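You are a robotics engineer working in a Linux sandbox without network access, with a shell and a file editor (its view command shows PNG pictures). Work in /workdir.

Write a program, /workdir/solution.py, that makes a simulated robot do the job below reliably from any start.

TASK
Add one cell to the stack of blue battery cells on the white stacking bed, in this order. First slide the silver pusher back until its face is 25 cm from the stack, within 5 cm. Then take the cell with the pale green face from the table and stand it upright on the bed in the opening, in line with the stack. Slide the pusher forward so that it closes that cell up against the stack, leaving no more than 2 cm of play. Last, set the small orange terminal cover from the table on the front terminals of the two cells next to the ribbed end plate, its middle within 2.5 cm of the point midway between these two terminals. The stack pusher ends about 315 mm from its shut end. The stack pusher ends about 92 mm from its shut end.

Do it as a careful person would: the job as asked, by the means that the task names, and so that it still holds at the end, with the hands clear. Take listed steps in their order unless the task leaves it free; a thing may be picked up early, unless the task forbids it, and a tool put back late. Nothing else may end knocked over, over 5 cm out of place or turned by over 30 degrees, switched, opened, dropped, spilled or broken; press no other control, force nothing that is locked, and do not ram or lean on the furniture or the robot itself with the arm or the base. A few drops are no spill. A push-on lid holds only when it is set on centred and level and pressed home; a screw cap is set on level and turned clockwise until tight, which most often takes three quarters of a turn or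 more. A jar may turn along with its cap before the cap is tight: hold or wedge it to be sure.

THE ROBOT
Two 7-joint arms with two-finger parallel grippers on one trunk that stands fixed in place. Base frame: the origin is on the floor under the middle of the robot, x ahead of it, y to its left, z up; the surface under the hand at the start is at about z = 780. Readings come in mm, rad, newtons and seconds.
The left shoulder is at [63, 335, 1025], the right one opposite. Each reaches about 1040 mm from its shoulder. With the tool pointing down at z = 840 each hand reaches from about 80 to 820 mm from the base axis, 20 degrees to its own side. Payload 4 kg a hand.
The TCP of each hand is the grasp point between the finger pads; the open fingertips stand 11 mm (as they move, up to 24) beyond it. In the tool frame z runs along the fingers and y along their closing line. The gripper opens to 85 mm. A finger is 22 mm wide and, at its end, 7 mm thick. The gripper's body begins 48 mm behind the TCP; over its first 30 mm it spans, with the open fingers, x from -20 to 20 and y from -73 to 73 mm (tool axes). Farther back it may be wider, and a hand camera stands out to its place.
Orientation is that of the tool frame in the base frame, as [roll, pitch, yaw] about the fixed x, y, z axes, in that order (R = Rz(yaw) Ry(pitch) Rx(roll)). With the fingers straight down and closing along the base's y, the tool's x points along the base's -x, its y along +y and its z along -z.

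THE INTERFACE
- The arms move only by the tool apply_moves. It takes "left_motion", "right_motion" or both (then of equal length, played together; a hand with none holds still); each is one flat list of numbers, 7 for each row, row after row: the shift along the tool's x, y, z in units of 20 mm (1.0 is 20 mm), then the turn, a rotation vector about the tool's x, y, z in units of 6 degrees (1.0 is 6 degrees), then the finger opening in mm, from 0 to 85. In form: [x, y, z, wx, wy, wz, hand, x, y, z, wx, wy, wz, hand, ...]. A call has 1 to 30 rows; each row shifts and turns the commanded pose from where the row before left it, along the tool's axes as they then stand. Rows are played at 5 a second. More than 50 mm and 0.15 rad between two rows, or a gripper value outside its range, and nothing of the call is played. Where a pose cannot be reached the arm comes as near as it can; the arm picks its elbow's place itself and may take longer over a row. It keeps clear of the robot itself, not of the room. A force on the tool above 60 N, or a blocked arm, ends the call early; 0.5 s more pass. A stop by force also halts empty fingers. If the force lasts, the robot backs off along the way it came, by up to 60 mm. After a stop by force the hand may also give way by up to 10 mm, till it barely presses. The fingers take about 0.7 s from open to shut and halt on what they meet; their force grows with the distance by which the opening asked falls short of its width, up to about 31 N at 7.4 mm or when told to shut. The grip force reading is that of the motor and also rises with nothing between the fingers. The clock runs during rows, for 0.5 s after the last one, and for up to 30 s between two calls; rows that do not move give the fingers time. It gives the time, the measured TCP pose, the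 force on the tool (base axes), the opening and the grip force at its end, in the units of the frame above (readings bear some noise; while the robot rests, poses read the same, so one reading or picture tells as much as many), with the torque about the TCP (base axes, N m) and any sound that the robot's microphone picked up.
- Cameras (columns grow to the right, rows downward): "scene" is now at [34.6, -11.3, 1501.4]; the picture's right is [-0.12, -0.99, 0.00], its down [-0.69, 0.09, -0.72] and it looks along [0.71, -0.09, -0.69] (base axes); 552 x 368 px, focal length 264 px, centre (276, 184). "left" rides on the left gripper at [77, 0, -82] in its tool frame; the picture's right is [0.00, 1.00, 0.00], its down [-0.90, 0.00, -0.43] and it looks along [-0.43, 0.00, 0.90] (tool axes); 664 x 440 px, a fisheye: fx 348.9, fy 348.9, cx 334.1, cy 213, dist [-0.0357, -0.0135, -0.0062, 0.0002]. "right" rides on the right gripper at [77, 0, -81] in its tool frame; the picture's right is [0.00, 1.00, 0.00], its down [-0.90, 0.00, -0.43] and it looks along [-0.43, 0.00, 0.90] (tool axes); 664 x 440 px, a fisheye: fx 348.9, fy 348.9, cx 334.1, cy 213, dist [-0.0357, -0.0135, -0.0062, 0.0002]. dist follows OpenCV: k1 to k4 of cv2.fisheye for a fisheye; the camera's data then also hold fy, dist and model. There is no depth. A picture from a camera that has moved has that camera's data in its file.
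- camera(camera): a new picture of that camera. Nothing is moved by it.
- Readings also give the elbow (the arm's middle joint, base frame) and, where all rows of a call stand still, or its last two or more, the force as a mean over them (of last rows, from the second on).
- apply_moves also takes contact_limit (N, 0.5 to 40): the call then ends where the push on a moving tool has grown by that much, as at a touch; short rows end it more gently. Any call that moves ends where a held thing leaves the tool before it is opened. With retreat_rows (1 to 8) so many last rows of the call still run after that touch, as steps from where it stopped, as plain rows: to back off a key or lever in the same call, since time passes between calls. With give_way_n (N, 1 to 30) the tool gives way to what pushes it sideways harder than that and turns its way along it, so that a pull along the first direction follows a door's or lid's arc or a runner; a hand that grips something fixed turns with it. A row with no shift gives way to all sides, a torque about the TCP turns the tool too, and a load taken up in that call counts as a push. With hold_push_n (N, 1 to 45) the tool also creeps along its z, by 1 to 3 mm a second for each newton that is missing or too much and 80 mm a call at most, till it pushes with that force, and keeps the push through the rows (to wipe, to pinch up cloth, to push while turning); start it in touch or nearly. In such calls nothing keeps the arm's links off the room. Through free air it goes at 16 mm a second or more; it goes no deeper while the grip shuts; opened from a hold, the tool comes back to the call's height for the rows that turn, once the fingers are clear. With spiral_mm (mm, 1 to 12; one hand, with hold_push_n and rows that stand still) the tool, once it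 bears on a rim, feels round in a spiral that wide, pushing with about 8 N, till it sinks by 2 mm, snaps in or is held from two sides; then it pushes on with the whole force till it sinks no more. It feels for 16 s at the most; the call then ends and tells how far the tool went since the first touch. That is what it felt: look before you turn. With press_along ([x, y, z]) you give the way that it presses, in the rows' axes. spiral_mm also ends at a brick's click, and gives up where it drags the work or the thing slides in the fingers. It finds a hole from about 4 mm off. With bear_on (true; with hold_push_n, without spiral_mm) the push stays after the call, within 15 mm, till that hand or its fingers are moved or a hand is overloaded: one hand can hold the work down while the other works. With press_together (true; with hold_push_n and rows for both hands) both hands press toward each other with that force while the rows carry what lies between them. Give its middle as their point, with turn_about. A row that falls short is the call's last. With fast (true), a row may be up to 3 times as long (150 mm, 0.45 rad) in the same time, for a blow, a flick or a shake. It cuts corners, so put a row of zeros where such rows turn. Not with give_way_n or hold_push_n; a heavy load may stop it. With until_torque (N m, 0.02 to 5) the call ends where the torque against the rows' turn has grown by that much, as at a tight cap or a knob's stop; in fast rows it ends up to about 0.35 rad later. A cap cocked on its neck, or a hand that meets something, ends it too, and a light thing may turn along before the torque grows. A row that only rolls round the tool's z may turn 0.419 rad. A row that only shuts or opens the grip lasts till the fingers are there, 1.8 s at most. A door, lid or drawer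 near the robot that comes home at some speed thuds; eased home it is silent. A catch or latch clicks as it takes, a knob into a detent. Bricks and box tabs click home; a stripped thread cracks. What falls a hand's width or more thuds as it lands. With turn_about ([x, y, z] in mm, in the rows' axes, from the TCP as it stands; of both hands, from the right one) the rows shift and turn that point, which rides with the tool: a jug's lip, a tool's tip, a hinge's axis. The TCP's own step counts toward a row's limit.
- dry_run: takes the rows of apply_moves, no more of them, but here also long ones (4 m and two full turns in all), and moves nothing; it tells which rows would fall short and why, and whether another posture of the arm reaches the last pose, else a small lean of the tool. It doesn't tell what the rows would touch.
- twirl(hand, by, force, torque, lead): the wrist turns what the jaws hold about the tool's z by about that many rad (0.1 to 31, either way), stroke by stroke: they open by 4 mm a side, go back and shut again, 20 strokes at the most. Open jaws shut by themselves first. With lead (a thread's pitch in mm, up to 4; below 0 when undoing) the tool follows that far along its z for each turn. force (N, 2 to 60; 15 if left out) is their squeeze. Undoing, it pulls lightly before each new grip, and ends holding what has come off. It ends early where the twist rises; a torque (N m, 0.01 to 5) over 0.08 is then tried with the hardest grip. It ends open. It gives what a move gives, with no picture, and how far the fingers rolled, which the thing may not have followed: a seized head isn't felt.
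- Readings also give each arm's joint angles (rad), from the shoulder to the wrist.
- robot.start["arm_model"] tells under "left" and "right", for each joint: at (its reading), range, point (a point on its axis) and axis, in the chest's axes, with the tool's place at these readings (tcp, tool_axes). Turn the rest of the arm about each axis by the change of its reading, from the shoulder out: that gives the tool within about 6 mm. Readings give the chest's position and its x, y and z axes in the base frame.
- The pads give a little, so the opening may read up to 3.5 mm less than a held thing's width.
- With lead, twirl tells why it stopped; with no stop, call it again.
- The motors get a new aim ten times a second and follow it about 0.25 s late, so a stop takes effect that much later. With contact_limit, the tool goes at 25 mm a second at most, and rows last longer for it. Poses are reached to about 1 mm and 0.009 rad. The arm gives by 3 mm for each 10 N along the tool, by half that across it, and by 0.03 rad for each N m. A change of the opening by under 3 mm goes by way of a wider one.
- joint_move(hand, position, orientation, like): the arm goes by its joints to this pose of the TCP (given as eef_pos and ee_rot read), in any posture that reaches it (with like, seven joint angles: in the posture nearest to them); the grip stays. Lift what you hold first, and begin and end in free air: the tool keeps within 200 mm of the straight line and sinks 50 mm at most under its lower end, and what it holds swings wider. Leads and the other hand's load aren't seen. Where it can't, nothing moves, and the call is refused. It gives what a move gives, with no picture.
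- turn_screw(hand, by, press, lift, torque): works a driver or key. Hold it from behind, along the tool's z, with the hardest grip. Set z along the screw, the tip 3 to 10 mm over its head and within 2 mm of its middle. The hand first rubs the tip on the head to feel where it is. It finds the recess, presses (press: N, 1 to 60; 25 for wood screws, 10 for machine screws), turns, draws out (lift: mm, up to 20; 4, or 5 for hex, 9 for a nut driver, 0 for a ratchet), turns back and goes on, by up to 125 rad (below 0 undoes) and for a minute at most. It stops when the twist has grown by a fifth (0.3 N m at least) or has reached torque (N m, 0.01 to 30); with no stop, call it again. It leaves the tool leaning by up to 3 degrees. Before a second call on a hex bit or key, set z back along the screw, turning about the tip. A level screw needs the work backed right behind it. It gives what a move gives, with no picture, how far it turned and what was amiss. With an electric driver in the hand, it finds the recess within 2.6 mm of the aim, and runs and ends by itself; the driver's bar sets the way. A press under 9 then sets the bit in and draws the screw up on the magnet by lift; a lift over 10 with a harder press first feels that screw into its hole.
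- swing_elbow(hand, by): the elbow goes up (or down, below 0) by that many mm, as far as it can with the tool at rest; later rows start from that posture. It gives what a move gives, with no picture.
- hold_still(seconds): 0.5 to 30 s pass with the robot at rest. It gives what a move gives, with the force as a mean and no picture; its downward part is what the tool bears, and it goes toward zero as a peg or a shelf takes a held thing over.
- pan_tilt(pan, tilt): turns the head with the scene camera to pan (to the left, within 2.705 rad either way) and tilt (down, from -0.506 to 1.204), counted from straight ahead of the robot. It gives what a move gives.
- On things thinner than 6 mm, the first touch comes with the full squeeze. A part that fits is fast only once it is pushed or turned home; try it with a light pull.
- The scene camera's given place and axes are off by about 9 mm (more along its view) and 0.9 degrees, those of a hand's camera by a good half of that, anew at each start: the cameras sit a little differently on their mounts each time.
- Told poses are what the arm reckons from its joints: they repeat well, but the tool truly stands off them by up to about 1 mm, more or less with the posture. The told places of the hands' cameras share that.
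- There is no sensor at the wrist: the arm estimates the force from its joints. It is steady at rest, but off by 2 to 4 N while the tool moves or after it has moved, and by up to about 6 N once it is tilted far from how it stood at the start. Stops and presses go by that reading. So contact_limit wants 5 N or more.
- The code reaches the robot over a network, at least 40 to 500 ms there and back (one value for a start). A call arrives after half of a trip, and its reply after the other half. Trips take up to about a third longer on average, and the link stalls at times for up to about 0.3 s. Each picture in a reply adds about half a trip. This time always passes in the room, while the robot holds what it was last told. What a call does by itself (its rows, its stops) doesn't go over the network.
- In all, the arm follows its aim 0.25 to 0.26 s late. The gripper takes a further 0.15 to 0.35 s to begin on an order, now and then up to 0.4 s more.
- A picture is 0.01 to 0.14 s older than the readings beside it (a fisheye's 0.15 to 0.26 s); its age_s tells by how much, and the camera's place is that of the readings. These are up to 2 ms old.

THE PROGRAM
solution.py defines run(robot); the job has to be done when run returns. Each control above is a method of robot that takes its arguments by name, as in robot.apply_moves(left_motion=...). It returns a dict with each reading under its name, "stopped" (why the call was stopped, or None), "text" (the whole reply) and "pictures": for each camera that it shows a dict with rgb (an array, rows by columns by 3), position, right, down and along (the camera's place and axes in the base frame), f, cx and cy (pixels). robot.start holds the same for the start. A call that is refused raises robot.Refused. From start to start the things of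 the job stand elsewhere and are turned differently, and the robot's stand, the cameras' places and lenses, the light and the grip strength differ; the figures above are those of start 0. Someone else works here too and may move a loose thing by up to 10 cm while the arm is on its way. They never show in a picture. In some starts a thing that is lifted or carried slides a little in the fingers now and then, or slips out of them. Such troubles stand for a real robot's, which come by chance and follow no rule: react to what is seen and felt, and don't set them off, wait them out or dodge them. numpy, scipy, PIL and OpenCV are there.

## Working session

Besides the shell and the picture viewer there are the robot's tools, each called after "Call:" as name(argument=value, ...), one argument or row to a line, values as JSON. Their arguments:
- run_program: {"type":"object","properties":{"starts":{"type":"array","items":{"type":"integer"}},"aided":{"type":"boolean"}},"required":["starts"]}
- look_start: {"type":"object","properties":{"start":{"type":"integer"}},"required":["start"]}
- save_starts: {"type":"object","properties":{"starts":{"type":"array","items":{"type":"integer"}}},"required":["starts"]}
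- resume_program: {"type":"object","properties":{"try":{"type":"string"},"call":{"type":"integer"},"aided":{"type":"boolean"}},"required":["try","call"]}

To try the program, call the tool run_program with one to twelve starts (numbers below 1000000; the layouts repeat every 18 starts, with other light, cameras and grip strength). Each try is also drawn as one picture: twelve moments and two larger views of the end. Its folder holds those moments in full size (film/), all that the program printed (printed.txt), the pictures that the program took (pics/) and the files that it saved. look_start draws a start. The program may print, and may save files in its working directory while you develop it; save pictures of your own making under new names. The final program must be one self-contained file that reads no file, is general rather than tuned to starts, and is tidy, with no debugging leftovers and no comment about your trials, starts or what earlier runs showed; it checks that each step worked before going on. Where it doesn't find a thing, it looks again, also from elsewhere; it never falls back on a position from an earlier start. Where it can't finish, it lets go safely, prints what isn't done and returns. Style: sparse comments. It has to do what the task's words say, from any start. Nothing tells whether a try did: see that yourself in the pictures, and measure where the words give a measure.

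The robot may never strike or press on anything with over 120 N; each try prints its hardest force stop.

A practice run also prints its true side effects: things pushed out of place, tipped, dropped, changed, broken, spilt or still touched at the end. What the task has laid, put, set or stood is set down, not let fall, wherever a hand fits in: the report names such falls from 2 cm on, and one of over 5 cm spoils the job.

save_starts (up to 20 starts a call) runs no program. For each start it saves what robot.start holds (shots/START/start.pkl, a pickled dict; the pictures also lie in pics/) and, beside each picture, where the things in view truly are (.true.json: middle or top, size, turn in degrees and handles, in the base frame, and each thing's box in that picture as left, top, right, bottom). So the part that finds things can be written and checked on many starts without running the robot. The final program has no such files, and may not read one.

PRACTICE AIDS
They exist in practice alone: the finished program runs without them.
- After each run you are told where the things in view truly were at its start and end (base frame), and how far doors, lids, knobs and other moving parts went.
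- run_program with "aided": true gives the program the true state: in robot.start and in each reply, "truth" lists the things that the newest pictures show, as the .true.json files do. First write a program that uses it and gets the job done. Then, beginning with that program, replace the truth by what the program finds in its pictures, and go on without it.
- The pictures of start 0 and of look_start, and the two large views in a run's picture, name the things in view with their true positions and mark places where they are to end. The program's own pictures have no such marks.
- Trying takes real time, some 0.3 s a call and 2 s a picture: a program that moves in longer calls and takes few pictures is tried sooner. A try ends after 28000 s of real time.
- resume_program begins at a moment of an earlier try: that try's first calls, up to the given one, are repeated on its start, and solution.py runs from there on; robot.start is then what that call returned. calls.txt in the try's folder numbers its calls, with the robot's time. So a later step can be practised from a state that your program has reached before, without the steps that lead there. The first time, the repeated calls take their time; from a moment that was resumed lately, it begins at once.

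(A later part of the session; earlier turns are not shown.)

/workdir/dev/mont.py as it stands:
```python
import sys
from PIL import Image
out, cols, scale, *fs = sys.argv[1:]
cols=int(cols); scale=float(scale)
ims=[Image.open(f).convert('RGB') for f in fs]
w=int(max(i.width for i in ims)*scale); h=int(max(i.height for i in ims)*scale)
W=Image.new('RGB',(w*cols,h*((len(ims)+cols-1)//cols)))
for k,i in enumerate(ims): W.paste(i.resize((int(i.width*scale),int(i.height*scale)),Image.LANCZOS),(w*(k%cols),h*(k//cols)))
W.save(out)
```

```bash
cd /workdir; md5sum solution.py; ls runs | tail -12; ls runs/030_start121 runs/030_start121/film; cat runs/030_start121/printed.txt; ls runs/030_start121/pics | wc -l
```

```text
483fa97f2e95628cb186f6dd821c284b  solution.py
028_start3
029_start3
030_start108
030_start113
030_start114
030_start115
030_start116
030_start117
030_start118
030_start119
030_start120
030_start121
runs/030_start121:
calls.txt
film
film.png
pics
printed.txt
solution.py

runs/030_start121/film:
00_0s.png
01_24s.png
02_42s.png
03_66s.png
04_85s.png
05_111s.png
06_132s.png
07_157s.png
08_187s.png
09_236s.png
10_280s.png
11_331s.png
Done.
62
```

View /workdir/runs/030_start121/film.png

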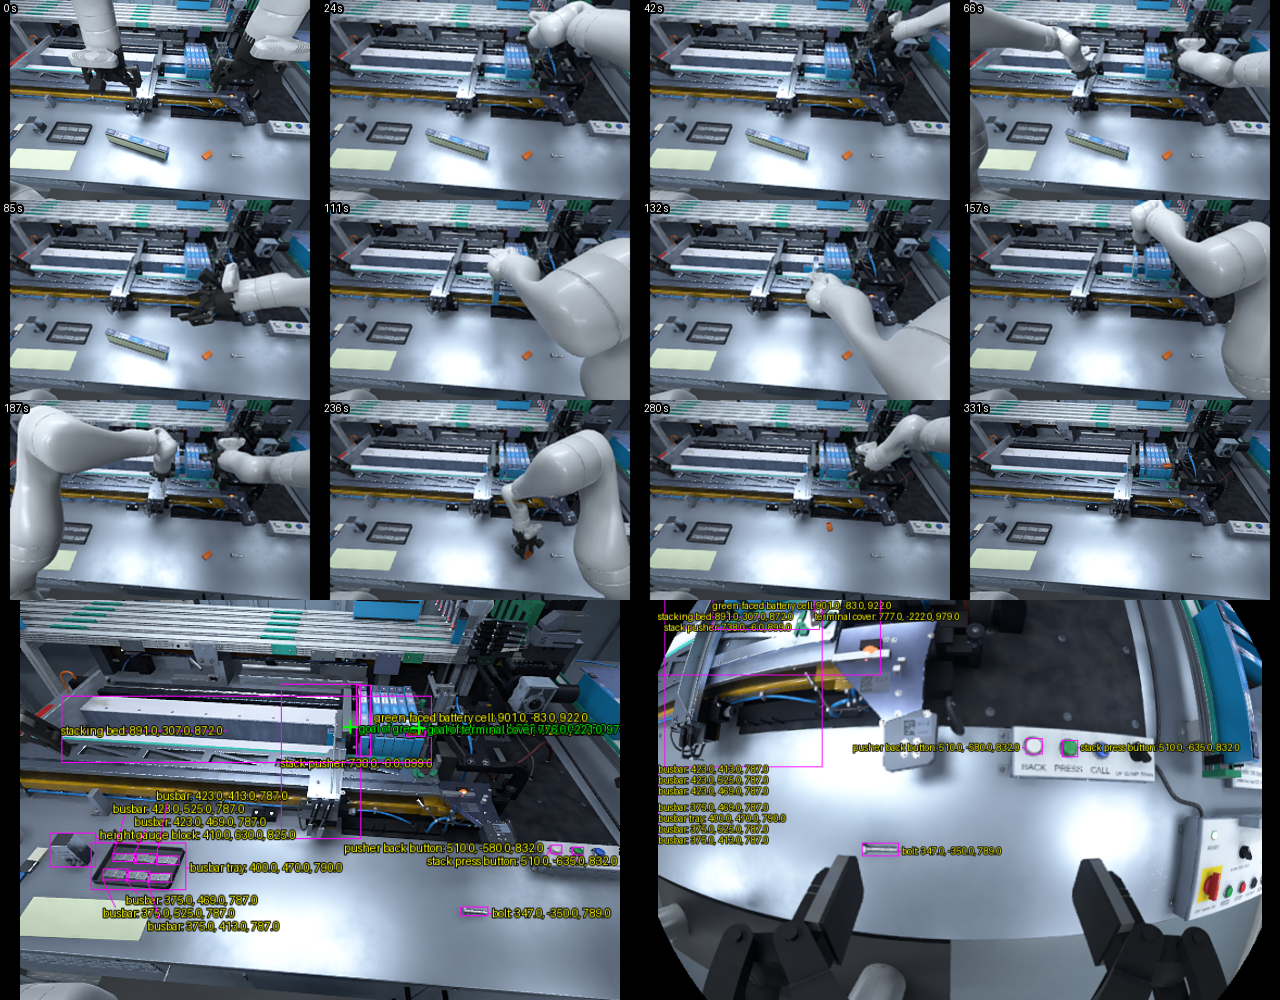

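```bash
cd /workdir; cut -c1-220 runs/030_start121/calls.txt | sed -n 140,225p; ls runs/030_start121/pics
```

```text
140 203.0 s apply_moves
141 203.1 s dry_run
142 204.3 s apply_moves
143 205.1 s apply_moves
144 205.2 s camera
145 205.4 s dry_run
146 209.2 s apply_moves
147 209.3 s dry_run
148 214.0 s apply_moves
149 214.8 s apply_moves
150 214.9 s camera
151 216.6 s apply_moves
152 223.6 s joint_move
153 223.7 s dry_run
154 225.5 s apply_moves
155 227.7 s apply_moves
156 227.8 s dry_run
157 228.6 s apply_moves
158 228.7 s camera
159 230.4 s apply_moves
160 233.8 s apply_moves
161 235.6 s apply_moves
162 237.0 s apply_moves
163 237.1 s dry_run
164 241.6 s apply_moves
165 243.4 s apply_moves
166 244.8 s apply_moves
167 246.1 s apply_moves
168 247.1 s apply_moves
169 247.2 s dry_run
170 251.8 s apply_moves
171 252.6 s apply_moves
172 252.8 s camera
173 254.3 s apply_moves
174 261.4 s joint_move
175 261.5 s dry_run
176 263.3 s apply_moves
177 265.5 s apply_moves
178 265.6 s dry_run
179 266.4 s apply_moves
180 266.6 s camera
181 268.2 s apply_moves
182 271.6 s apply_moves
183 273.9 s apply_moves
184 275.3 s apply_moves
185 275.4 s dry_run
186 279.5 s apply_moves
187 281.4 s apply_moves
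188 282.8 s apply_moves
189 284.2 s apply_moves
190 285.2 s apply_moves
191 285.3 s dry_run
192 288.1 s apply_moves
193 288.9 s apply_moves
194 289.0 s camera
195 290.5 s apply_moves
196 294.4 s joint_move
197 294.4 s dry_run
198 296.3 s apply_moves
199 298.5 s apply_moves
200 298.6 s dry_run
201 299.4 s apply_moves
202 299.5 s camera
203 301.1 s apply_moves
204 304.5 s apply_moves
205 306.8 s apply_moves
206 308.2 s apply_moves
207 308.3 s dry_run
208 315.2 s apply_moves
209 317.8 s apply_moves
210 319.8 s apply_moves
211 321.2 s apply_moves
212 322.7 s apply_moves
213 323.7 s apply_moves
214 323.8 s dry_run
215 325.6 s apply_moves
216 326.4 s apply_moves
217 326.5 s camera
218 326.7 s dry_run
219 327.9 s apply_moves
220 328.0 s dry_run
221 331.0 s apply_moves
000_left.json
000_left.png
000_right.json
000_right.png
000_scene.json
000_scene.png
010_right.json
010_right.png
015_right.json
015_right.png
019_right.json
019_right.png
024_right.json
024_right.png
028_right.json
028_right.png
033_right.json
033_right.png
038_right.json
038_right.png
042_right.json
042_right.png
047_left.json
047_left.png
068_left.json
068_left.png
075_right.json
075_right.png
082_right.json
082_right.png
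098_right.json
098_right.png
103_right.json
103_right.png
107_right.json
107_right.png
127_right.json
127_right.png
131_right.json
131_right.png
138_left.json
138_left.png
152_right.json
152_right.png
160_right.json
160_right.png
170_right.json
170_right.png
177_right.json
177_right.png
186_right.json
186_right.png
202_right.json
202_right.png
211_right.json
211_right.png
226_right.json
226_right.png
235_right.json
235_right.png
251_right.json
251_right.png
```

```bash
cd /workdir; cat solution.py
```

```text
"""Adds a cell to the battery stack: pusher back, cell in, pusher forward, terminal cover on.

Lengths are in mm, angles in degrees. The left hand works the pusher; the right hand carries.
The arm cannot hold the cell out over the middle of the bed, so it stands the cell on the ledge
in front of the opening and slides it in from there by its near end.
"""
import itertools

import cv2
import numpy as np
from scipy.optimize import least_squares
from scipy.spatial.transform import Rotation as Rot

UP = np.array([0.0, 0.0, 1.0])
TABLE = 780.0
CLEAR, LOW = TABLE + 310, TABLE + 155
HOVER = 90.0

CELL_LENGTH, CELL_WIDTH, CELL_HEIGHT = 300.0, 26.0, 95.0
TERMINAL_OUT, PITCH = 124.0, 27.0
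COVER_LENGTH, COVER_WIDTH, COVER_HEIGHT = 47.0, 26.0, 12.0

# The shape of the machine, in the axes of Station.
BED, LEDGE = -CELL_HEIGHT, 28 - CELL_HEIGHT
LEDGE_FRONT, LEDGE_BACK, FAR_RAIL, FAR_STOP = -250.0, -152.0, 39.0, 153.0
PAD_U, RIB_U, RIB_TOP, RIB_BEHIND_FACE = -129.0, -230.0, -9.0, 71.5
SHUT_FROM_FIRST_CELL = 82.0
SLOT, FREE_TABLE = 80.0, (-500.0, 215.0)

# Views of the stack: u and v looked at, turn, slant, distance.
WATCH = -70, -40, 10, 40, 320
SURVEY_VIEWS = ((-60, -40, 0, 30, 350), (-90, -50, 0, 50, 330), (-25, -50, 0, 25, 300), (-100, 70, 0, 20, 280),
                (-70, -20, -25, 35, 310), (-25, -50, 50, 30, 300), WATCH)

OPENING, OPEN_TRAVEL = 250.0, 315.0
MOST_PLAY, CLOSED_TRAVEL = 20.0, 92.0

CAMERA_IN_TOOL = np.array([77.0, 0.0, -81.5])
CAMERA_LEAN = 25.5
FINGERTIP = 23.0


class Failed(Exception):
    pass


def axes(yaw):
    """Rows: level direction of the yaw, its left, up."""
    return Rot.from_euler("z", yaw, degrees=True).as_matrix().T


def bearing(v):
    return np.degrees(np.arctan2(v[1], v[0]))


def wrap(angle, period=360.0):
    return (angle + period / 2) % period - period / 2


def at_level(p, z):
    return np.array([p[0], p[1], z])


def leaning(heading, lean):
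    """Tool axes: fingers leaning from straight down toward the heading, camera on top."""
    return Rot.from_euler("yz", [-lean, heading], degrees=True).as_matrix() @ np.diag([1.0, -1.0, -1.0])


def viewing(target, heading, slant, distance):
    """Tool pose whose camera faces the target from that far, slanted from the vertical."""
    R = leaning(heading, slant + CAMERA_LEAN)
    return np.asarray(target) - distance * leaning(heading, slant)[:, 2] - R @ CAMERA_IN_TOOL, R


# ---------------------------------------------------------------- arms

def spin(axis, angle):
    x, y, z = axis
    K = np.array([[0, -z, y], [z, 0, -x], [-y, x, 0]])
    return np.eye(3) + np.sin(angle) * K + (1 - np.cos(angle)) * K @ K


class Kinematics:
    def __init__(self, start, name):
        model, chest = start["arm_model"][name], np.array(start["chest position"], float)
        self.at = np.array(model["at"])
        self.low, self.high = np.array(model["range"]).T
        self.points = np.array(model["point"]) + chest
        self.axes = np.array(model["axis"]) / np.linalg.norm(model["axis"], axis=1)[:, None]
        self.tcp = np.array(model["tcp"]) + chest
        self.tool = Rot.from_matrix(np.array(model["tool_axes"]).T).as_matrix()
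        self.outward = np.sign(self.points[1, 1])

    def forward(self, q):
        R, t = np.eye(3), np.zeros(3)
        points, spins = np.empty((7, 3)), np.empty((7, 3))
        for i in range(7):
            points[i], spins[i] = R @ self.points[i] + t, R @ self.axes[i]
            R = R @ spin(self.axes[i], q[i] - self.at[i])
            t = points[i] - R @ self.points[i]
        return R @ self.tcp + t, R @ self.tool, points, spins

    def solve(self, p, R, q, rounds=50):
        """Joint angles near q that reach the pose with the elbow high, or None."""
        q = np.array(q, float)
        for k in range(rounds):
            tcp, tool, points, spins = self.forward(q)
            miss = np.r_[(p - tcp) / 300, Rot.from_matrix(R @ tool.T).as_rotvec()]
            J = np.vstack([np.cross(spins, tcp - points).T / 300, spins.T])
            inverse = J.T @ np.linalg.inv(J @ J.T + 1e-3 * np.eye(6))
            pull = np.zeros(7)
            if k < rounds - 8:
                pull[:3] = np.cross(spins[:3], points[3] - points[:3]) @ [0, 0.3 * self.outward, 1] / 1500
                pull += 0.5 * (np.maximum(self.low + 0.4 - q, 0) - np.maximum(q - self.high + 0.4, 0))
            dq = inverse @ (miss - J @ pull) + pull
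            q = np.clip(q + dq * min(1, 0.4 / (np.abs(dq).max() + 1e-9)), self.low, self.high)
        return q if np.linalg.norm(miss) < 0.005 else None

    def margin(self, q):
        return min((q - self.low).min(), (self.high - q).min())

    def postures(self, p, R):
        """Postures that reach the pose, the most comfortable first."""
        seeds = [[0.4, 0.5, 0, 1.4, roll, 1.1, turn] for roll in (-1.2, 0, 1.2) for turn in (-1.8, 0, 1.8)]
        found = []
        for q in (self.solve(p, R, seed) for seed in seeds):
            if q is not None and all(np.abs(q - other).max() > 0.5 for other in found):
                found.append(q)
        return sorted(found, key=lambda q: 0.1 * abs(q[4]) + 0.1 * (q[5] < 0) - min(self.margin(q), 0.35)
                      - self.forward(q)[2][3, 2] / 1000)


class Hand:
    """One arm. p and R are its measured pose, aim its commanded one."""

    def __init__(self, robot, name):
        self.robot, self.name = robot, name
        self.arm = Kinematics(robot.start, name)
        self.mount = np.zeros(6)
        self.read(robot.start)
        self.aim = self.p, self.R
        self.opening = min(85.0, self.width)

    def read(self, reply):
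        self.p = np.array(reply[self.name + "_eef_pos"], float)
        self.R = Rot.from_euler("xyz", reply[self.name + "_ee_rot"]).as_matrix()
        self.q = np.array(reply[self.name + "_joint angles"], float)
        self.force = np.array(reply[self.name + "_ft_force"], float)
        self.width = reply[self.name + "_grip_width"]
        self.stopped = reply["stopped"]
        if self.stopped:
            self.aim = self.p, self.R

    def rows(self, poses, step, turn):
        p, R = self.aim
        for goal, Q in poses:
            w = Rot.from_matrix(R.T @ Q).as_rotvec()
            n = int(np.ceil(max(np.linalg.norm(goal - p) / step, np.degrees(np.linalg.norm(w)) / turn, 1)))
            shift, roll = (goal - p) / n, Rot.from_rotvec(w / n).as_matrix()
            for _ in range(n):
                row = [*(R.T @ shift / 20), *(np.degrees(w / n) / 6), self.opening]
                p, R = p + shift, R @ roll
                yield [float(v) for v in row], (p, R)

    def move(self, *poses, step=40.0, turn=7.0, **options):
        """Straight lines through the poses; tells whether they were played to the end."""
        rows = list(self.rows(poses, step, turn))
        for i in range(0, len(rows), 30):
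            part = rows[i:i + 30]
            self.aim = part[-1][1]
            self.read(self.robot.apply_moves(**{self.name + "_motion": sum((r for r, _ in part), [])}, **options))
            if self.stopped:
                return False
        return True

    def shift(self, by, **options):
        return self.move((self.aim[0] + by, self.aim[1]), **options)

    def rest(self, rows=3):
        return self.move(*[self.aim] * rows)

    def settle(self):
        self.rest(2)
        self.aim = self.p, self.R

    def grip(self, opening):
        self.opening = opening
        self.rest()

    def near(self, p, R):
        return np.linalg.norm(self.p - p) < 7 and Rot.from_matrix(self.R.T @ R).magnitude() < 0.05

    def reaches(self, *poses):
        rows = sum((row for row, _ in self.rows(poses, 150, 25)), [])
        try:
            text = self.robot.dry_run(**{self.name + "_motion": rows})["text"]
            return "fall short" not in text
        except self.robot.Refused:
            return False

    def rise(self):
        if self.p[2] < CLEAR - 5:
            self.shift((CLEAR - self.aim[0][2]) * UP)

    def swing(self, p, R):
        """By the joints to a pose in free air, in a comfortable posture."""
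        for q in self.arm.postures(p, R):
            try:
                reply = self.robot.joint_move(hand=self.name, position=p.tolist(), like=q.tolist(),
                                              orientation=Rot.from_matrix(R).as_euler("xyz").tolist())
            except self.robot.Refused:
                continue
            self.aim = p, R
            self.read(reply)
            if self.near(p, R):
                return True
            self.aim = self.p, self.R
        return False

    def go(self, p, R, afresh=False):
        """Over everything on the bench to a pose; tells whether it got there."""
        over, low = at_level(p, max(p[2], CLEAR)), at_level(p, max(p[2], LOW))
        self.rise()
        if not self.near(*self.aim):
            self.settle()
        if afresh or not self.reaches((over, R), (p, R)):
            if not (self.swing(over, R) and self.reaches((p, R))):
                return False
        if not self.move((over, R), (low, R), (low, R)):
            return False
        return self.feel(p, R) if p[2] < LOW else self.near(p, R)

    def feel(self, p, R):
        """Slowly to a pose, stopping at a touch; tells whether it got there."""
        return self.move((p, R), step=5, contact_limit=11) and self.near(p, R)

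    def draw(self, way, goal, within=0.7):
        """Drags what is held until the tool stands at goal along the way; the aim leads by what the arm gives."""
        for _ in range(12):
            miss = goal - self.p @ way
            if abs(miss) < within:
                return True
            if not self.shift(miss * way, step=5, contact_limit=35):
                break
        return False

    def ease(self):
        self.move((self.p, self.aim[1]), step=5)

    def let_go(self, by=20.0):
        self.grip(min(self.width + by, 85.0))
        self.withdraw()

    def withdraw(self):
        self.shift(45 * UP, step=12)
        self.opening = 85.0
        self.rise()
        self.settle()

    def look(self):
        self.rest(1)
        reply = self.robot.camera(camera=self.name)
        return View(reply["pictures"][self.name], self.mount)

    def search(self, find, target, heading, distance, angles=((0, 25), (25, 42), (-20, 38), (45, 15))):
        """What find makes out in a picture of the target, tried from several sides, or None."""
        for turn, slant in angles:
            if self.go(*viewing(target, heading + turn, slant, distance)):
                found = find(self.look())
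                if found is not None:
                    return found
        return None


def in_step(steps, **options):
    """Moves both hands at once, each by its steps: a shift and a turn about the shut fingertips to a row."""
    motions = {}
    for hand in steps:
        R, rows = hand.aim[1], []
        for by, turn in steps[hand]:
            Q = Rot.from_rotvec(turn, degrees=True).as_matrix() @ R
            rows += [*(R.T @ (by + FINGERTIP * (R - Q)[:, 2]) / 20), *(R.T @ turn / 6), hand.opening]
            R = Q
        motions[hand.name + "_motion"], hand.aim = [float(v) for v in rows], (hand.p, R)
    reply = hand.robot.apply_moves(**motions, **options)
    for hand in steps:
        hand.read(reply)
        hand.aim = hand.p, hand.aim[1]


# ---------------------------------------------------------------- pictures

class View:
    """A fisheye picture; mount corrects its camera's pose (shift and turn, in the camera's axes)."""

    def __init__(self, pic, mount):
        self.pic, self.rgb = pic, pic["rgb"]
        told = np.array([pic["right"], pic["down"], pic["along"]], float)
        self.p = np.array(pic["position"], float) + mount[:3] @ told
        self.R = Rot.from_rotvec(mount[3:], degrees=True).as_matrix() @ told
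        self.f, self.c, self.k = np.array([pic["f"], pic["fy"]]), np.array([pic["cx"], pic["cy"]]), pic["dist"]

    def bend(self, t):
        return 1 + t ** 2 * (self.k[0] + t ** 2 * (self.k[1] + t ** 2 * (self.k[2] + t ** 2 * self.k[3])))

    def project(self, points):
        v = (np.asarray(points, float) - self.p) @ self.R.T
        r = np.hypot(v[..., :1], v[..., 1:2]) + 1e-9
        t = np.minimum(np.arctan2(r, v[..., 2:]), 1.3)
        return v[..., :2] * t * self.bend(t) / r * self.f + self.c

    def ray(self, pixels):
        m = (np.asarray(pixels, float) - self.c) / self.f
        t = r = np.hypot(m[..., :1], m[..., 1:]) + 1e-9
        for _ in range(10):
            t = r / self.bend(t)
        return np.concatenate([m * np.sin(t) / r, np.cos(t)], -1) @ self.R

    def flatten(self, grid):
        pixels = self.project(grid).astype(np.float32)
        return cv2.remap(self.rgb, pixels[..., 0], pixels[..., 1], cv2.INTER_LINEAR).astype(np.float32)


def patch(centre, frame, along, across, step=1.0):
    """Grid of points round the centre; its rows follow frame[0], its columns frame[1]."""
    i, j = np.arange(-along, along + step / 2, step), np.arange(-across, across + step / 2, step)
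    return np.asarray(centre, float) + i[:, None, None] * frame[0] + j[None, :, None] * frame[1]


def correlate(image, pattern, noise=3.0):
    pattern, size = np.float32(pattern - pattern.mean()), pattern.shape[::-1]
    spread = np.maximum(cv2.blur(image * image, size) - cv2.blur(image, size) ** 2, 0)
    return cv2.filter2D(image, -1, pattern / pattern.std() / pattern.size) / np.sqrt(spread + noise ** 2)


def find_terminals(view, grid, least=0.72):
    """Terminals lying along a 1 mm grid's rows, the clearest first.

    A terminal is a white dot on a dark-rimmed pad. In glare only the rim shows; it counts for less.
    """
    grey = view.flatten(grid).mean(2)
    u, v = np.mgrid[-12:13, -6:7]
    dot = correlate(grey, np.clip((4.3 - np.hypot(u, v)) / 2, 0, 1))
    ends = cv2.erode(cv2.blur(grey, (11, 1)), np.ones((9, 1)))
    sides = cv2.erode(cv2.blur(grey, (1, 21)), np.ones((1, 5)))
    edge = np.max([np.roll(ends, 20, 0), np.roll(ends, -20, 0), np.roll(sides, 10, 1), np.roll(sides, -10, 1)], 0)
    dot *= np.clip(8 * (1 - edge / (cv2.GaussianBlur(grey, (0, 0), 1) + 1)), 0, 1)
    u, v = np.mgrid[-21:22, -11:12]
    rim = correlate(grey, -np.exp(-np.maximum(np.abs(u) - 20, np.abs(v) - 10) ** 2 / 2.5))
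    score = np.maximum(dot, least + 0.1 * (rim - least))
    peaks = (score > least) & (score == cv2.dilate(score, np.ones((31, 19))))
    found = []
    for i, j in sorted(np.argwhere(peaks[1:-1, 1:-1]) + 1, key=lambda at: -score[tuple(at)]):
        point, match = grid[i, j].copy(), dot if dot[i, j] == score[i, j] else rim
        for (a, b, c), way in ((match[i - 1:i + 2, j], grid[1, 0]), (match[i, j - 1:j + 2], grid[0, 1])):
            point += (way - grid[0, 0]) * np.clip((c - a) / (2 * (2 * b - a - c) + 1e-9), -1, 1)
        found.append(point)
    return np.reshape(found, (-1, 3))


def has_blue_band(view, top, yaw):
    """Whether a cell's top lies there: bright, and bluer in the middle than on either side of it."""
< truncated lines 363-589 >
...tion), station.at(u, v, 0), station.yaw + turn,
                             distance, angles=((0, slant), (5, slant + 10), (10, slant - 8)))
        if gap is None:
            raise Failed("the new cell was not seen beside the stack")
        return gap

    # Go as near to the given travel from the shut end as the allowed play lets.
    touching = 1.5 * CELL_WIDTH
    play = np.clip(station.cells[0] + SHUT_FROM_FIRST_CELL + CLOSED_TRAVEL - touching, 1.0, MOST_PLAY - 3)
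    for _ in range(3):
        take_pusher(hand, station, face)
        slide_pusher(hand, station, touching + play + 8, 2.0)
        for _ in range(5):
            excess = measure() - play
            if excess < 0.8:
                break
            hand.rest(1)
            slide_pusher(hand, station, station.of(hand.p)[1] - RIB_BEHIND_FACE - min(excess, 15), 0.6)
        hand.ease()
        hand.let_go(40)
        gap = measure()
        if gap < MOST_PLAY - 0.8:
            return
        face = touching + gap
    raise Failed("the pusher did not close the cell up")


# ---------------------------------------------------------------- the cell

def headings(yaw):
    """Both ways of facing along a line, the handier one for the right arm first."""
    return sorted((wrap(yaw - 70) + 70, wrap(yaw + 110) + 70), key=lambda heading: abs(heading - 70))


def locate_on_table(hand, station):
    """Middle of the loose cell's uppermost face and its yaw, or None."""
    for y in (80, -180, 300):
        spot = np.array([station.at(-500, 0, 0)[0], y, TABLE])
        found = hand.search(lambda view: find_cell(view, spot + CELL_HEIGHT * UP, (320, 320), range(0, 180, 8))
                            or find_lying_cell(view, spot + CELL_WIDTH * UP, 220),
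                            spot + CELL_HEIGHT * UP, 70, 400, angles=((0, 25), (30, 40), (-40, 20)))
        if found is not None:
            return found
    return None


def locate_in_opening(hand, station, u):
    """Near and far terminal of the loose cell if its middle is on the machine at about u, or None."""
    middle, views = station.at(u, SLOT, 15), []
    for turn, slant in ((0, 30), (30, 42), (-25, 35), (15, 25)):
        if hand.go(*viewing(middle - 25 * station.frame[0], station.yaw + turn, slant, 320)):
            views.append(hand.look())
            for other in views[:-1]:
                found = find_cell_in_depth((other, views[-1]), patch(middle, station.frame, 240, 65))
                if found is not None:
                    return found
    return None


def sees_terminal(hand, spot, frame, within=5.0):
    dots = find_terminals(hand.look(), patch(spot, frame, 40, 25))
    return any(np.linalg.norm(dots - spot, axis=1) < within)


def lay_out(hand, station, middle, spot):
    """Drags the fallen cell by its ends till it lies along the table at the spot; gives its middle and yaw."""
    for _ in range(10):
        found = hand.search(lambda view: find_lying_cell(view, middle, 170), middle, 70, 430,
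                            angles=((0, 12), (30, 20), (-30, 20), (0, 32), (-40, 38), (30, 40)))
        if found is None:
            break
        middle, yaw = found[0], wrap(found[1] - 90, 180) + 90
        ends = [(middle + out * axes(yaw)[0], spot + out * station.frame[1]) for out in (115, -115)]
        astray = [(end, goal) for end, goal in ends if np.linalg.norm(goal - end) > 22]
        if not astray:
            return middle, yaw
        end, goal = max(astray, key=lambda pair: (pair[1] - pair[0]) @ (pair[0] - middle))
        hand.opening = 0.0
        R = next((R for R in (leaning(70, 15), leaning(70, 40)) if hand.go(end + 35 * UP, R, afresh=True)), None)
        if R is not None and not hand.feel(end + 14 * UP, R):
            hand.move(*[hand.aim] * 5, (hand.aim[0] + goal - end, R), step=8, hold_push_n=22,
                      press_along=(-R[2]).tolist())
            middle = middle + (goal - end) / 2
        hand.withdraw()
    raise Failed("the fallen cell could not be laid out")


def stand_up(left, right, station, middle):
    """The fallen cell is too wide for the fingers: both hands press on its ends and raise one long edge."""
    def together(*stages):
        steps = [(by / rows, turn / rows) for rows, by, turn in stages for _ in range(rows)]
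        in_step({left: steps, right: steps}, hold_push_n=20, press_together=True)

    still, off_middle = 0 * UP, 32.0
    for sign, heading in ((1, 90), (-1, 70)):
        spot = station.at(FREE_TABLE[0] + sign * off_middle, FREE_TABLE[1], middle[2] - station.origin[2])
        middle, yaw = lay_out(right, station, middle, spot)
        along, side = axes(yaw)[0], sign * axes(yaw)[1]
        hinge, hold, top_is_up = np.cross(side, UP), middle + off_middle * side + 4 * UP, False
        left.opening = right.opening = 0.0
        if all(hand.go(hold + end * (CELL_LENGTH / 2 + 35) * along, leaning(yaw + 90 + heading * end, 35), afresh=True)
               for hand, end in ((left, 1), (right, -1))):
            together((12, still, still), (12, 61 * UP, still))
            top = Rot.from_rotvec(54 * hinge, degrees=True).apply([along, UP])
            top_is_up = sees_terminal(right, hold + 58 * UP + 9 * side - TERMINAL_OUT * along, top, 15)
            if top_is_up:
                together((6, 12 * UP, still), (9, still, 29 * hinge), (6, -12 * UP, still), (2, still, still))
            else:
                together((14, 2 * off_middle * side - 58 * UP, still))
            in_step({left: [(3 * along, still)] * 6, right: [(-3 * along, still)] * 6})
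        left.withdraw()
        right.withdraw()
        park(left)
        if top_is_up:
            return


def shut_on_cell(hand):
    hand.grip(0)
    if abs(hand.width - CELL_WIDTH) < 4:
        return True
    hand.let_go(35)
    return False


def set_down(hand, p, R, spare=12.0):
    """Lowers what is held until it bears, at about that pose."""
    hand.move((p - spare * UP, R), step=2.5, contact_limit=10)


def carry_to_ledge(hand, station, top, yaw):
    for lean, heading in itertools.product((50, 40, 25), headings(yaw)):
        # The gripper's body must stay above the cell's top.
        depth = min(48 * np.cos(np.radians(lean)) - 20 * np.sin(np.radians(lean)) - 8, 20)
        back = 8 * lean / 50
        p, R = top - back * axes(heading)[0] - depth * UP, leaning(heading, lean)
        goal, Q = station.at(LEDGE_FRONT + 28 - back, SLOT, LEDGE - BED - depth), leaning(station.yaw, lean)
        high = station.origin[2] + 12 + CELL_HEIGHT - depth
        way = [(at_level(p, high), R), (at_level(goal - 110 * station.frame[0], high), Q), (goal + 30 * UP, Q)]
        hand.opening = 65.0
        if not (hand.arm.postures(p, R) and hand.go(p + HOVER * UP, R, afresh=True) and hand.reaches((p, R), *way)):
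            continue
        if not sees_terminal(hand, top + TERMINAL_OUT * axes(heading)[0], axes(heading)):
            return False
        if hand.feel(p, R):
            break
    else:
        raise Failed("the cell is out of reach")
    if not shut_on_cell(hand):
        return False
    carried = hand.shift(25 * UP, step=6) and hand.move(*way, step=25, turn=5)
    held = abs(hand.width - CELL_WIDTH) < 4
    if held and carried:
        set_down(hand, goal, Q)
    elif held:
        hand.move((at_level(hand.aim[0], high), hand.aim[1]), way[0], (p + 30 * UP, R), step=15, turn=4)
        set_down(hand, p, R)
    hand.let_go()
    return held and carried


def slide_in(hand, station, near, far):
    """By its near end, slides the cell off the ledge, tips its far end on to the bed and lowers it in line."""
    lean, inset, depth = 45, 18.0, 20.0

    def holding(u, w, pitch):
        """Tool pose with the cell's far lower edge at u, w and its near end raised by the pitch."""
        tipped = Rot.from_euler("y", pitch, degrees=True).apply([inset - CELL_LENGTH, 0, CELL_HEIGHT - depth])
        return station.at(*(tipped + [u, SLOT, w])), leaning(station.yaw, lean - pitch)

    yaw, dip = bearing(far - near), np.degrees(np.arcsin((near - far)[2] / (2 * TERMINAL_OUT)))
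    frame = Rot.from_euler("yz", [dip, yaw], degrees=True).as_matrix().T
    p, R = near + [TERMINAL_OUT + inset - CELL_LENGTH / 2, 0, -depth] @ frame, leaning(yaw, lean - dip)
    hand.opening = 55.0
    if not hand.go(p + HOVER * UP, R):
        raise Failed("the cell on the ledge is out of reach")
    if not (sees_terminal(hand, near, frame) and hand.feel(p, R) and shut_on_cell(hand)):
        return
    # The cell just fits behind the ledge, so it is lowered while bearing lightly on the bed's far stop.
    landing, inside = FAR_RAIL + 14, FAR_STOP + 9
    pitch = np.degrees(np.arcsin((LEDGE - BED) / (landing - LEDGE_BACK)))
    balanced = LEDGE_BACK + CELL_LENGTH / 2
    # While the cell overhangs, the hand holds its near end down on the ledge.
    level = ((balanced - 20, 1), (balanced + 10, 4), (balanced + 35, 10), (landing, 17))
    stages = [([holding(u, LEDGE - press, 0) for u, press in level], 6, 2), ([holding(landing, BED, pitch)], 3, 1),
              ([holding(landing + 20, BED + 2, pitch), holding(inside - 2, BED + 2, pitch)], 8, 2)]
    ahead = [([pose for pose in poses if (pose[0] - p) @ frame[0] > 0], step, turn) for poses, step, turn in stages]
    for poses, step, turn in ahead + [([holding(inside, BED + 2, 1), holding(inside, BED, 0)], 3, 1)]:
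        if not hand.move(*poses, step=step, turn=turn):
            break
    seated = holding(CELL_LENGTH / 2, BED, 0)
    if hand.p[2] < seated[0][2] + 7:
        hand.move(seated, seated, step=3)
    hand.ease()
    hand.let_go()


def stands_in_line(station, near, far):
    (u, v, w), (far_u, far_v, far_w) = station.of(near), station.of(far)
    return abs(u + far_u) / 2 < 8 and abs(v - far_v) < 20 and max(abs(w), abs(far_w)) < 8


def load_cell(hand, helper, station):
    places, likeliest = {"table": None, "ledge": -200, "bed": 0}, "table"
    for _ in range(10):
        for place in sorted(places, key=lambda place: place != likeliest):
            u = places[place]
            found = locate_on_table(hand, station) if u is None else locate_in_opening(hand, station, u)
            if found is not None:
                break
        else:
            raise Failed("the cell was not found")
        if u is not None:
            if stands_in_line(station, *found):
                return
            slide_in(hand, station, *found)
            likeliest = "bed"
        elif found[0][2] > TABLE + CELL_HEIGHT / 2:
            likeliest = "ledge" if carry_to_ledge(hand, station, *found) else "table"
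        else:
            stand_up(helper, hand, station, found[0])
            likeliest = "table"
    raise Failed("the cell could not be stood on the bed")


# ---------------------------------------------------------------- the cover

def locate_cover(hand, station):
    """Middle and yaw of the cover: on the table, or where it may have come to rest on the machine."""
    table = [(station.at(-520, v, TABLE - station.origin[2]), (230, 280), 430, 30) for v in (-70, 210, -300, 480)]
    machine = [(station.at(u, -20, w), (reach, 190), 300 - w, 0)
               for u, w, reach in ((0, 0, 170), (-210, LEDGE, 85), (0, BED, 170))]
    for spot, reach, distance, heading in table[:3] + machine + table[3:]:
        middle = spot + COVER_HEIGHT / 2 * UP
        found = hand.search(lambda view: find_cover(view, middle, station.frame, reach), middle, heading, distance,
                            angles=((0, 18), (40, 30)))
        if found is not None:
            return found
    raise Failed("the cover was not found")


def holding_cover(middle, heading, lean):
    return middle - lean / 5 * axes(heading)[0] + (22 - lean / 15) * UP, leaning(heading, lean)


def take_cover(hand, middle, yaw):
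    """Grips the cover by its ends, from whichever side is free, and lifts it; gives the hand's lean, or None."""
    for lean, heading in itertools.product((30, 45), headings(yaw + 90)):
        p, R = holding_cover(middle, heading, lean)
        if not any(hand.arm.margin(q) > 0.08 for q in hand.arm.postures(p, R)):
            continue
        hand.opening = 66.0
        if not (hand.go(p + HOVER * UP, R, afresh=True) and hand.reaches((p, R))):
            continue
        found = find_cover(hand.look(), middle, axes(heading), (130, 130))
        if found is None or np.linalg.norm(found[0] - middle) > 12 or abs(wrap(found[1] - yaw, 180)) > 15:
            return None
        p, R = holding_cover(found[0], heading + wrap(found[1] + 90 - heading, 180), lean)
        if hand.feel(p + 70 * UP, R) and hand.feel(p, R):
            hand.grip(0)
            if abs(hand.width - COVER_LENGTH) < 5 and hand.shift(25 * UP, step=8):
                return lean
            hand.let_go()
            return None
    return None


def fit_cover(hand, station):
    goal = station.at(-TERMINAL_OUT, station.cells[:2].mean(), max(station.first_top, 0) + COVER_HEIGHT / 2)
    for _ in range(6):
        lean = take_cover(hand, *locate_cover(hand, station))
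        if lean is None:
            continue
        p, R = holding_cover(goal - [3, 3, 0] @ station.frame, station.yaw, lean)
        way = [(at_level(hand.aim[0], p[2] + 35), hand.aim[1]), (p + 35 * UP, R), (p + 15 * UP, R)]
        if hand.reaches(*way):
            hand.move(*way, step=25, turn=5)
        else:
            hand.go(p + 15 * UP, R)
        if hand.width < COVER_WIDTH / 2:
            hand.let_go()
            continue
        set_down(hand, p, R, 7)
        hand.let_go(12)
        found = hand.search(lambda view: find_cover(view, goal, station.frame, (80, 80)), goal, station.yaw, 260)
        if found is not None and np.linalg.norm(found[0] - goal) < 15:
            return
    raise Failed("the cover could not be set on the terminals")


# ---------------------------------------------------------------- the job

def park(hand, afresh=False):
    hand.go(np.array([400, 480 * hand.arm.outward, CLEAR + 80]), leaning(0, 25), afresh)


def run(robot):
    left, right = Hand(robot, "left"), Hand(robot, "right")
    to_do = ["slide the pusher back", "stand the cell on the bed", "close the cell up", "set the cover on"]
    try:
        park(left, afresh=True)
        station = survey(right)
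        face = open_pusher(left, station)
        to_do.pop(0)
        park(left)
        load_cell(right, left, station)
        to_do.pop(0)
        u, v, turn, slant, distance = WATCH
        right.go(*viewing(station.at(u, v, 0), station.yaw + turn, slant, distance))
        close_pusher(left, right, station, face)
        to_do.pop(0)
        park(left)
        fit_cover(right, station)
        print("Done.")
    except (Failed, robot.Refused) as why:
        print(f"Stopped: {why}. Not done: {', '.join(to_do)}.")
    for hand in (left, right):
        if hand.opening == 0 and hand.width > 1:
            hand.ease()
            hand.shift((TABLE + 20 - hand.p[2]) * UP, step=5, contact_limit=10)
            hand.let_go()
        park(hand)
```

```bash
cd /workdir; sed -n 360,592p solution.py
```

```text
def has_blue_band(view, top, yaw):
    """Whether a cell's top lies there: bright, and bluer in the middle than on either side of it."""
    red, _, blue = view.flatten(patch(top, axes(yaw), 90, 7)).transpose(2, 0, 1)
    before, band, after = (np.median(1 - red[part] / (blue[part] + 1)) for part in np.s_[:55, 66:115, 126:])
    return band > max(before, after) + 0.04 and blue[66:115].min() > 0.75 * blue[66:115].mean() > 90


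def find_cell(view, centre, reach, yaws):
    """Top middle and yaw of an upright cell whose top is level with the centre, or None."""
    for yaw in yaws:
        dots = find_terminals(view, patch(centre, axes(yaw), *reach))
        for a, b in ((a, b) for i, a in enumerate(dots) for b in dots[:i]):
            length, turn = np.linalg.norm(a - b), wrap(bearing(a - b) - yaw, 180)
            if abs(length - 2 * TERMINAL_OUT) < 7 and abs(turn) < 7 and has_blue_band(view, (a + b) / 2, yaw + turn):
                return (a + b) / 2, yaw + turn
    return None


def find_cell_in_depth(views, grid):
    """Near and far terminal of a cell that two views show within the grid, at whatever height, or None."""
    points, (first, second) = [], views
    for a, b in itertools.product(*(view.ray(view.project(find_terminals(view, grid))) for view in views)):
        s, t = np.linalg.lstsq(np.c_[a, -b], second.p - first.p, rcond=None)[0]
        if np.linalg.norm(first.p + s * a - second.p - t * b) < 4:
            points.append((first.p + s * a + second.p + t * b) / 2)
    for near, far in itertools.combinations(sorted(points, key=lambda point: point[0]), 2):
        if abs(np.linalg.norm(far - near) - 2 * TERMINAL_OUT) < 7 and -8 < near[2] - far[2] < 70:
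            return near, far
    return None


def find_box(mask, grid, length, width, slack, least_fill):
    """Middle and yaw of a rectangle of about that size in the mask of a 1 mm grid, or None."""
    mask = cv2.morphologyEx(mask.astype(np.uint8), cv2.MORPH_OPEN, np.ones((3, 3)))
    steps = np.array([grid[0, 1], grid[1, 0]]) - grid[0, 0]
    for outline in cv2.findContours(mask, cv2.RETR_EXTERNAL, cv2.CHAIN_APPROX_NONE)[0]:
        corners = grid[0, 0] + cv2.boxPoints(cv2.minAreaRect(outline)) @ steps
        short, long = sorted([corners[1] - corners[0], corners[2] - corners[1]], key=np.linalg.norm)
        size = np.linalg.norm([long, short], axis=1)
        filled = cv2.contourArea(outline) / (np.prod(size) + 1)
        if np.all(np.abs(size - [length, width] - slack / 3) < slack) and filled > least_fill:
            return corners.mean(0), bearing(long)
    return None


def find_lying_cell(view, centre, reach):
    """Middle and yaw of the upper face of a cell on its side, or None. It is blue, or pale with two black stripes."""
    grid = patch(centre, axes(0), reach + 150, reach + 150)
    red, _, blue = cv2.GaussianBlur(view.flatten(grid), (0, 0), 1).transpose(2, 0, 1)
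    for tint in (0.4, 0.3, 0.2, 0.12, 0.06):
        tinted = blue - red > tint * blue + 6
        lit = blue > 0.75 * cv2.dilate(blue * tinted, np.ones((31, 31)))
        found = find_box(tinted & lit, grid, CELL_LENGTH, CELL_HEIGHT, 13, 0.6)
        if found is not None:
            return found
    points, yaws = [], []
    for yaw in range(0, 180, 2):
        grid = patch(centre, axes(yaw), reach + 150, reach + 50, step=2)
        red = cv2.blur(view.flatten(grid)[..., 0], (1, 5))
        line, face = cv2.dilate(red, np.ones((131, 1))), cv2.erode(red, np.ones((131, 25)))
        striped = np.maximum(np.roll(line, 19, 1), np.roll(line, -19, 1)) < 0.6 * face
        hits = grid[striped & (np.linalg.norm(grid - centre, axis=2) < reach)]
        points, yaws = points + list(hits), yaws + [yaw] * len(hits)
    if len(points) < 4 or np.std(points, 0).max() > 15:
        return None
    return np.mean(points, 0), np.degrees(np.angle(np.exp(2j * np.radians(yaws)).sum())) / 2


def find_cover(view, centre, frame, reach):
    """Middle and yaw of the orange cover, its middle level with the centre, or None."""
    grid = patch(centre, frame, *reach)
    red, green, blue = cv2.GaussianBlur(view.flatten(grid), (0, 0), 0.8).transpose(2, 0, 1)
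    orange = (red - blue > 0.25 * red + 15) & (red - green > 0.6 * (green - blue))
    return find_box(orange, grid, COVER_LENGTH, COVER_WIDTH, 9, 0.8)


# ---------------------------------------------------------------- the stack and its pusher

def stack_pattern(points, scales=(1.0,)):
    """The points that lie most like the terminals of a stack of cells, and their places on that lattice."""
    best, found = 0.0, (np.zeros((0, 3)), np.zeros((0, 2)))
    for yaw, scale, front in itertools.product(range(-30, 31), scales, points):
        flat = (points - front) @ axes(yaw)[:2].T * scale
        place = np.c_[2 * TERMINAL_OUT * (flat[:, 0] > TERMINAL_OUT), PITCH * np.round(flat[:, 1] / PITCH)]
        fit = 1 - (np.linalg.norm(flat - place, axis=1) / 5) ** 2
        paired = (fit > 0) & (((place[:, 1:] == place[:, 1]) @ (fit > 0).astype(int)) == 2)
        if fit[paired].sum() > best:
            best, found = fit[paired].sum(), (points[paired], place[paired])
    return found


def adjust(sightings, marks, mount):
    """The camera's mount and the marks' places that best explain the sightings (picture, mark numbers, pixels)."""
    def misses(x):
        points = x[6:].reshape(-1, 3)
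        seen = [(View(pic, x[:6]).project(points[which]) - pixels).ravel() / 0.5 for pic, which, pixels in sightings]
        return np.concatenate(seen + [x[:3] / 3, x[3:6] / 0.6, (points - marks).ravel() / 50])

    x = least_squares(misses, np.r_[mount, marks.ravel()], loss="soft_l1", x_scale="jac", max_nfev=40).x
    return x[6:].reshape(-1, 3), x[:6]


class Station:
    """Axes of the stack: u along the cells, v toward the pusher, w up, from the top middle of the last cell."""

    def __init__(self, terminals, places):
        spread = terminals - terminals.mean(0)
        nominal = places - places.mean(0)
        self.yaw = np.degrees(np.angle(np.sum((spread[:, :2] @ [1, 1j]) * (nominal @ [1, -1j]))))
        self.frame = axes(self.yaw)
        flat = terminals @ self.frame.T
        rows = np.unique(places[:, 1])
        across = np.array([flat[places[:, 1] == row, 1].mean() for row in rows])
        along = np.median(flat[:, 0] - places[:, 0]) + TERMINAL_OUT
        self.origin = np.array([along, across[-1], np.median(flat[:, 2])]) @ self.frame
        self.cells = across - across[-1]
        self.first_top = flat[places[:, 1] == rows[0], 2].mean() - self.origin[2]

    def at(self, u, v, w):
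        return self.origin + np.array([u, v, w]) @ self.frame

    def of(self, point):
        return (point - self.origin) @ self.frame.T


def survey(hand):
    """Finds the stack, and on its terminals the true mount of this hand's camera."""
    scales = np.arange(0.94, 1.07, 0.015)
    for y, slant in ((-150, 30), (100, 30), (-400, 30), (-150, 15)):
        if hand.go(*viewing([800, y, TABLE + 190], 0, slant, 370), afresh=True):
            grid = patch([880, y, TABLE + 190], axes(0), 280, 280)
            marks, places = stack_pattern(find_terminals(hand.look(), grid), scales)
            if len(marks) >= 6:
                break
    else:
        raise Failed("the stack was not found")
    station, sightings = Station(marks, places), []
    for u, v, turn, slant, distance in SURVEY_VIEWS:
        if not hand.go(*viewing(station.at(u, v, 0), station.yaw + turn, slant, distance)):
            continue
        view, which = hand.look(), []
        dots = find_terminals(view, patch(station.at(0, -50, 0), station.frame, 170, 150), 0.78)
        dots = dots[np.abs(np.abs(station.of(dots)[:, 0]) - TERMINAL_OUT) < 15]
        for dot in dots:
            apart = np.linalg.norm((marks - dot)[:, :2], axis=1)
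            which.append(apart.argmin() if apart.min() < 12 else len(marks))
            marks = marks if apart.min() < 12 else np.vstack([marks, dot])
        sightings.append((view.pic, np.array(which, int), view.project(dots)))
        marks, hand.mount = adjust(sightings, marks, hand.mount)
        terminals, places = stack_pattern(marks, scales)
        if len(terminals) >= 6:
            station = Station(terminals, places)
    if len(sightings) < 4 or np.abs(np.diff(station.cells) - PITCH).max() > 3:
        raise Failed("the stack could not be measured")
    return station


def pusher_face(view, station):
    """v of the edge of the pusher's black front pad against the white bed, or None."""
    grid = patch(station.at(PAD_U, 260, 0), station.frame, 7, 235)
    v, grey = station.of(grid[0])[:, 1], np.median(view.flatten(grid).mean(2), axis=0)
    contrast = [np.median(grey[i - 16:i - 2]) / (grey[i + 3:i + 20].max() + 10) * (grey[i + 20] > 0)
                - grey[i + 2] / (grey[i - 2] + 1) for i in range(16, len(v) - 20)]
    i = int(np.argmax(contrast)) + 16
    fall = np.maximum(-np.diff(grey[i - 4:i + 5]), 0) ** 2
    return fall @ (v[i - 4:i + 4] + 0.5) / fall.sum() if max(contrast) > 0.8 else None


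def find_pusher(hand, station, guess):
    """v of the pusher's face, seen from a little behind it."""
    for _ in range(5):
        beside, face = guess + 50, None
        if hand.go(*viewing(station.at(PAD_U, beside, 0), station.yaw, 20, 260)):
            face = pusher_face(hand.look(), station)
        if face is not None and 15 < beside - face < 110:
            return face
        guess = (guess + 120) % 420 if face is None else face
    raise Failed("the pusher was not found")


def take_pusher(hand, station, guess):
    for _ in range(3):
        guess = find_pusher(hand, station, guess)
        p, R = station.at(RIB_U, guess + RIB_BEHIND_FACE, RIB_TOP), leaning(station.yaw, 30)
        hand.grip(50)
        if hand.go(p + 40 * UP, R) and hand.feel(p, R):
            hand.grip(0)
            if 1.5 < hand.width < 10:
                return
        hand.let_go(45)
    raise Failed("the pusher's rib could not be gripped")


def slide_pusher(hand, station, face, within):
    way = station.frame[1]
    hand.draw(way, station.origin @ way + face + RIB_BEHIND_FACE, within)


def open_pusher(hand, station):
    # The opening and the travel from the shut end are both given; aim between what they call for.
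    by_opening = CELL_WIDTH / 2 + OPENING
    by_travel = station.cells[0] + SHUT_FROM_FIRST_CELL + OPEN_TRAVEL
    goal, face = np.clip((by_opening + by_travel) / 2, by_opening - 25, by_opening + 25), 150
    for _ in range(3):
        take_pusher(hand, station, face)
        slide_pusher(hand, station, goal, 2.0)
        hand.ease()
        hand.let_go(40)
        face = find_pusher(hand, station, goal)
        if abs(face - goal) < 15:
            return face
    raise Failed("the pusher would not slide back")


def gap_to_stack(view, station):
    """Gap between the new cell and the stack, by their terminals, or None."""
    gaps = []
    for u in (-TERMINAL_OUT, TERMINAL_OUT):
        v = station.of(find_terminals(view, patch(station.at(u, 50, 0), station.frame, 35, 75)))[:, 1]
        last, new = v[np.abs(v) < 6], v[v > CELL_WIDTH - 6]
        if len(last) and len(new):
            gaps.append(new[0] - last[0] - CELL_WIDTH)
    return np.mean(gaps) if len(gaps) == 2 and np.ptp(gaps) < 5 else None


def close_pusher(hand, watcher, station, face):
    def measure():
        u, v, turn, slant, distance = WATCH
        gap = watcher.search(lambda view: gap_to_stack(view, station), station.at(u, v, 0), station.yaw + turn,
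                             distance, angles=((0, slant), (5, slant + 10), (10, slant - 8)))
        if gap is None:
            raise Failed("the new cell was not seen beside the stack")
```

```bash
cd /workdir; P=runs/030_start121/pics; python dev/mont.py /tmp/m121.png 3 0.75 $P/170_right.png $P/177_right.png $P/186_right.png $P/202_right.png $P/211_right.png $P/226_right.png $P/235_right.png $P/251_right.png; for d in runs/030_*; do echo $d $(wc -l < $d/calls.txt) $(ls $d/pics/*.png | wc -l) $(tail -1 $d/calls.txt); done
```

```text
runs/030_start108 185 28 185 281.9 s apply_moves
runs/030_start113 188 27 188 296.6 s apply_moves
runs/030_start114 191 28 191 308.9 s apply_moves
runs/030_start115 198 29 198 326.2 s apply_moves
runs/030_start116 195 29 195 296.9 s apply_moves
runs/030_start117 177 27 177 293.2 s apply_moves
runs/030_start118 177 27 177 294.5 s apply_moves
runs/030_start119 177 27 177 323.0 s apply_moves
runs/030_start120 180 27 180 267.7 s apply_moves
runs/030_start121 221 31 221 331.0 s apply_moves
```

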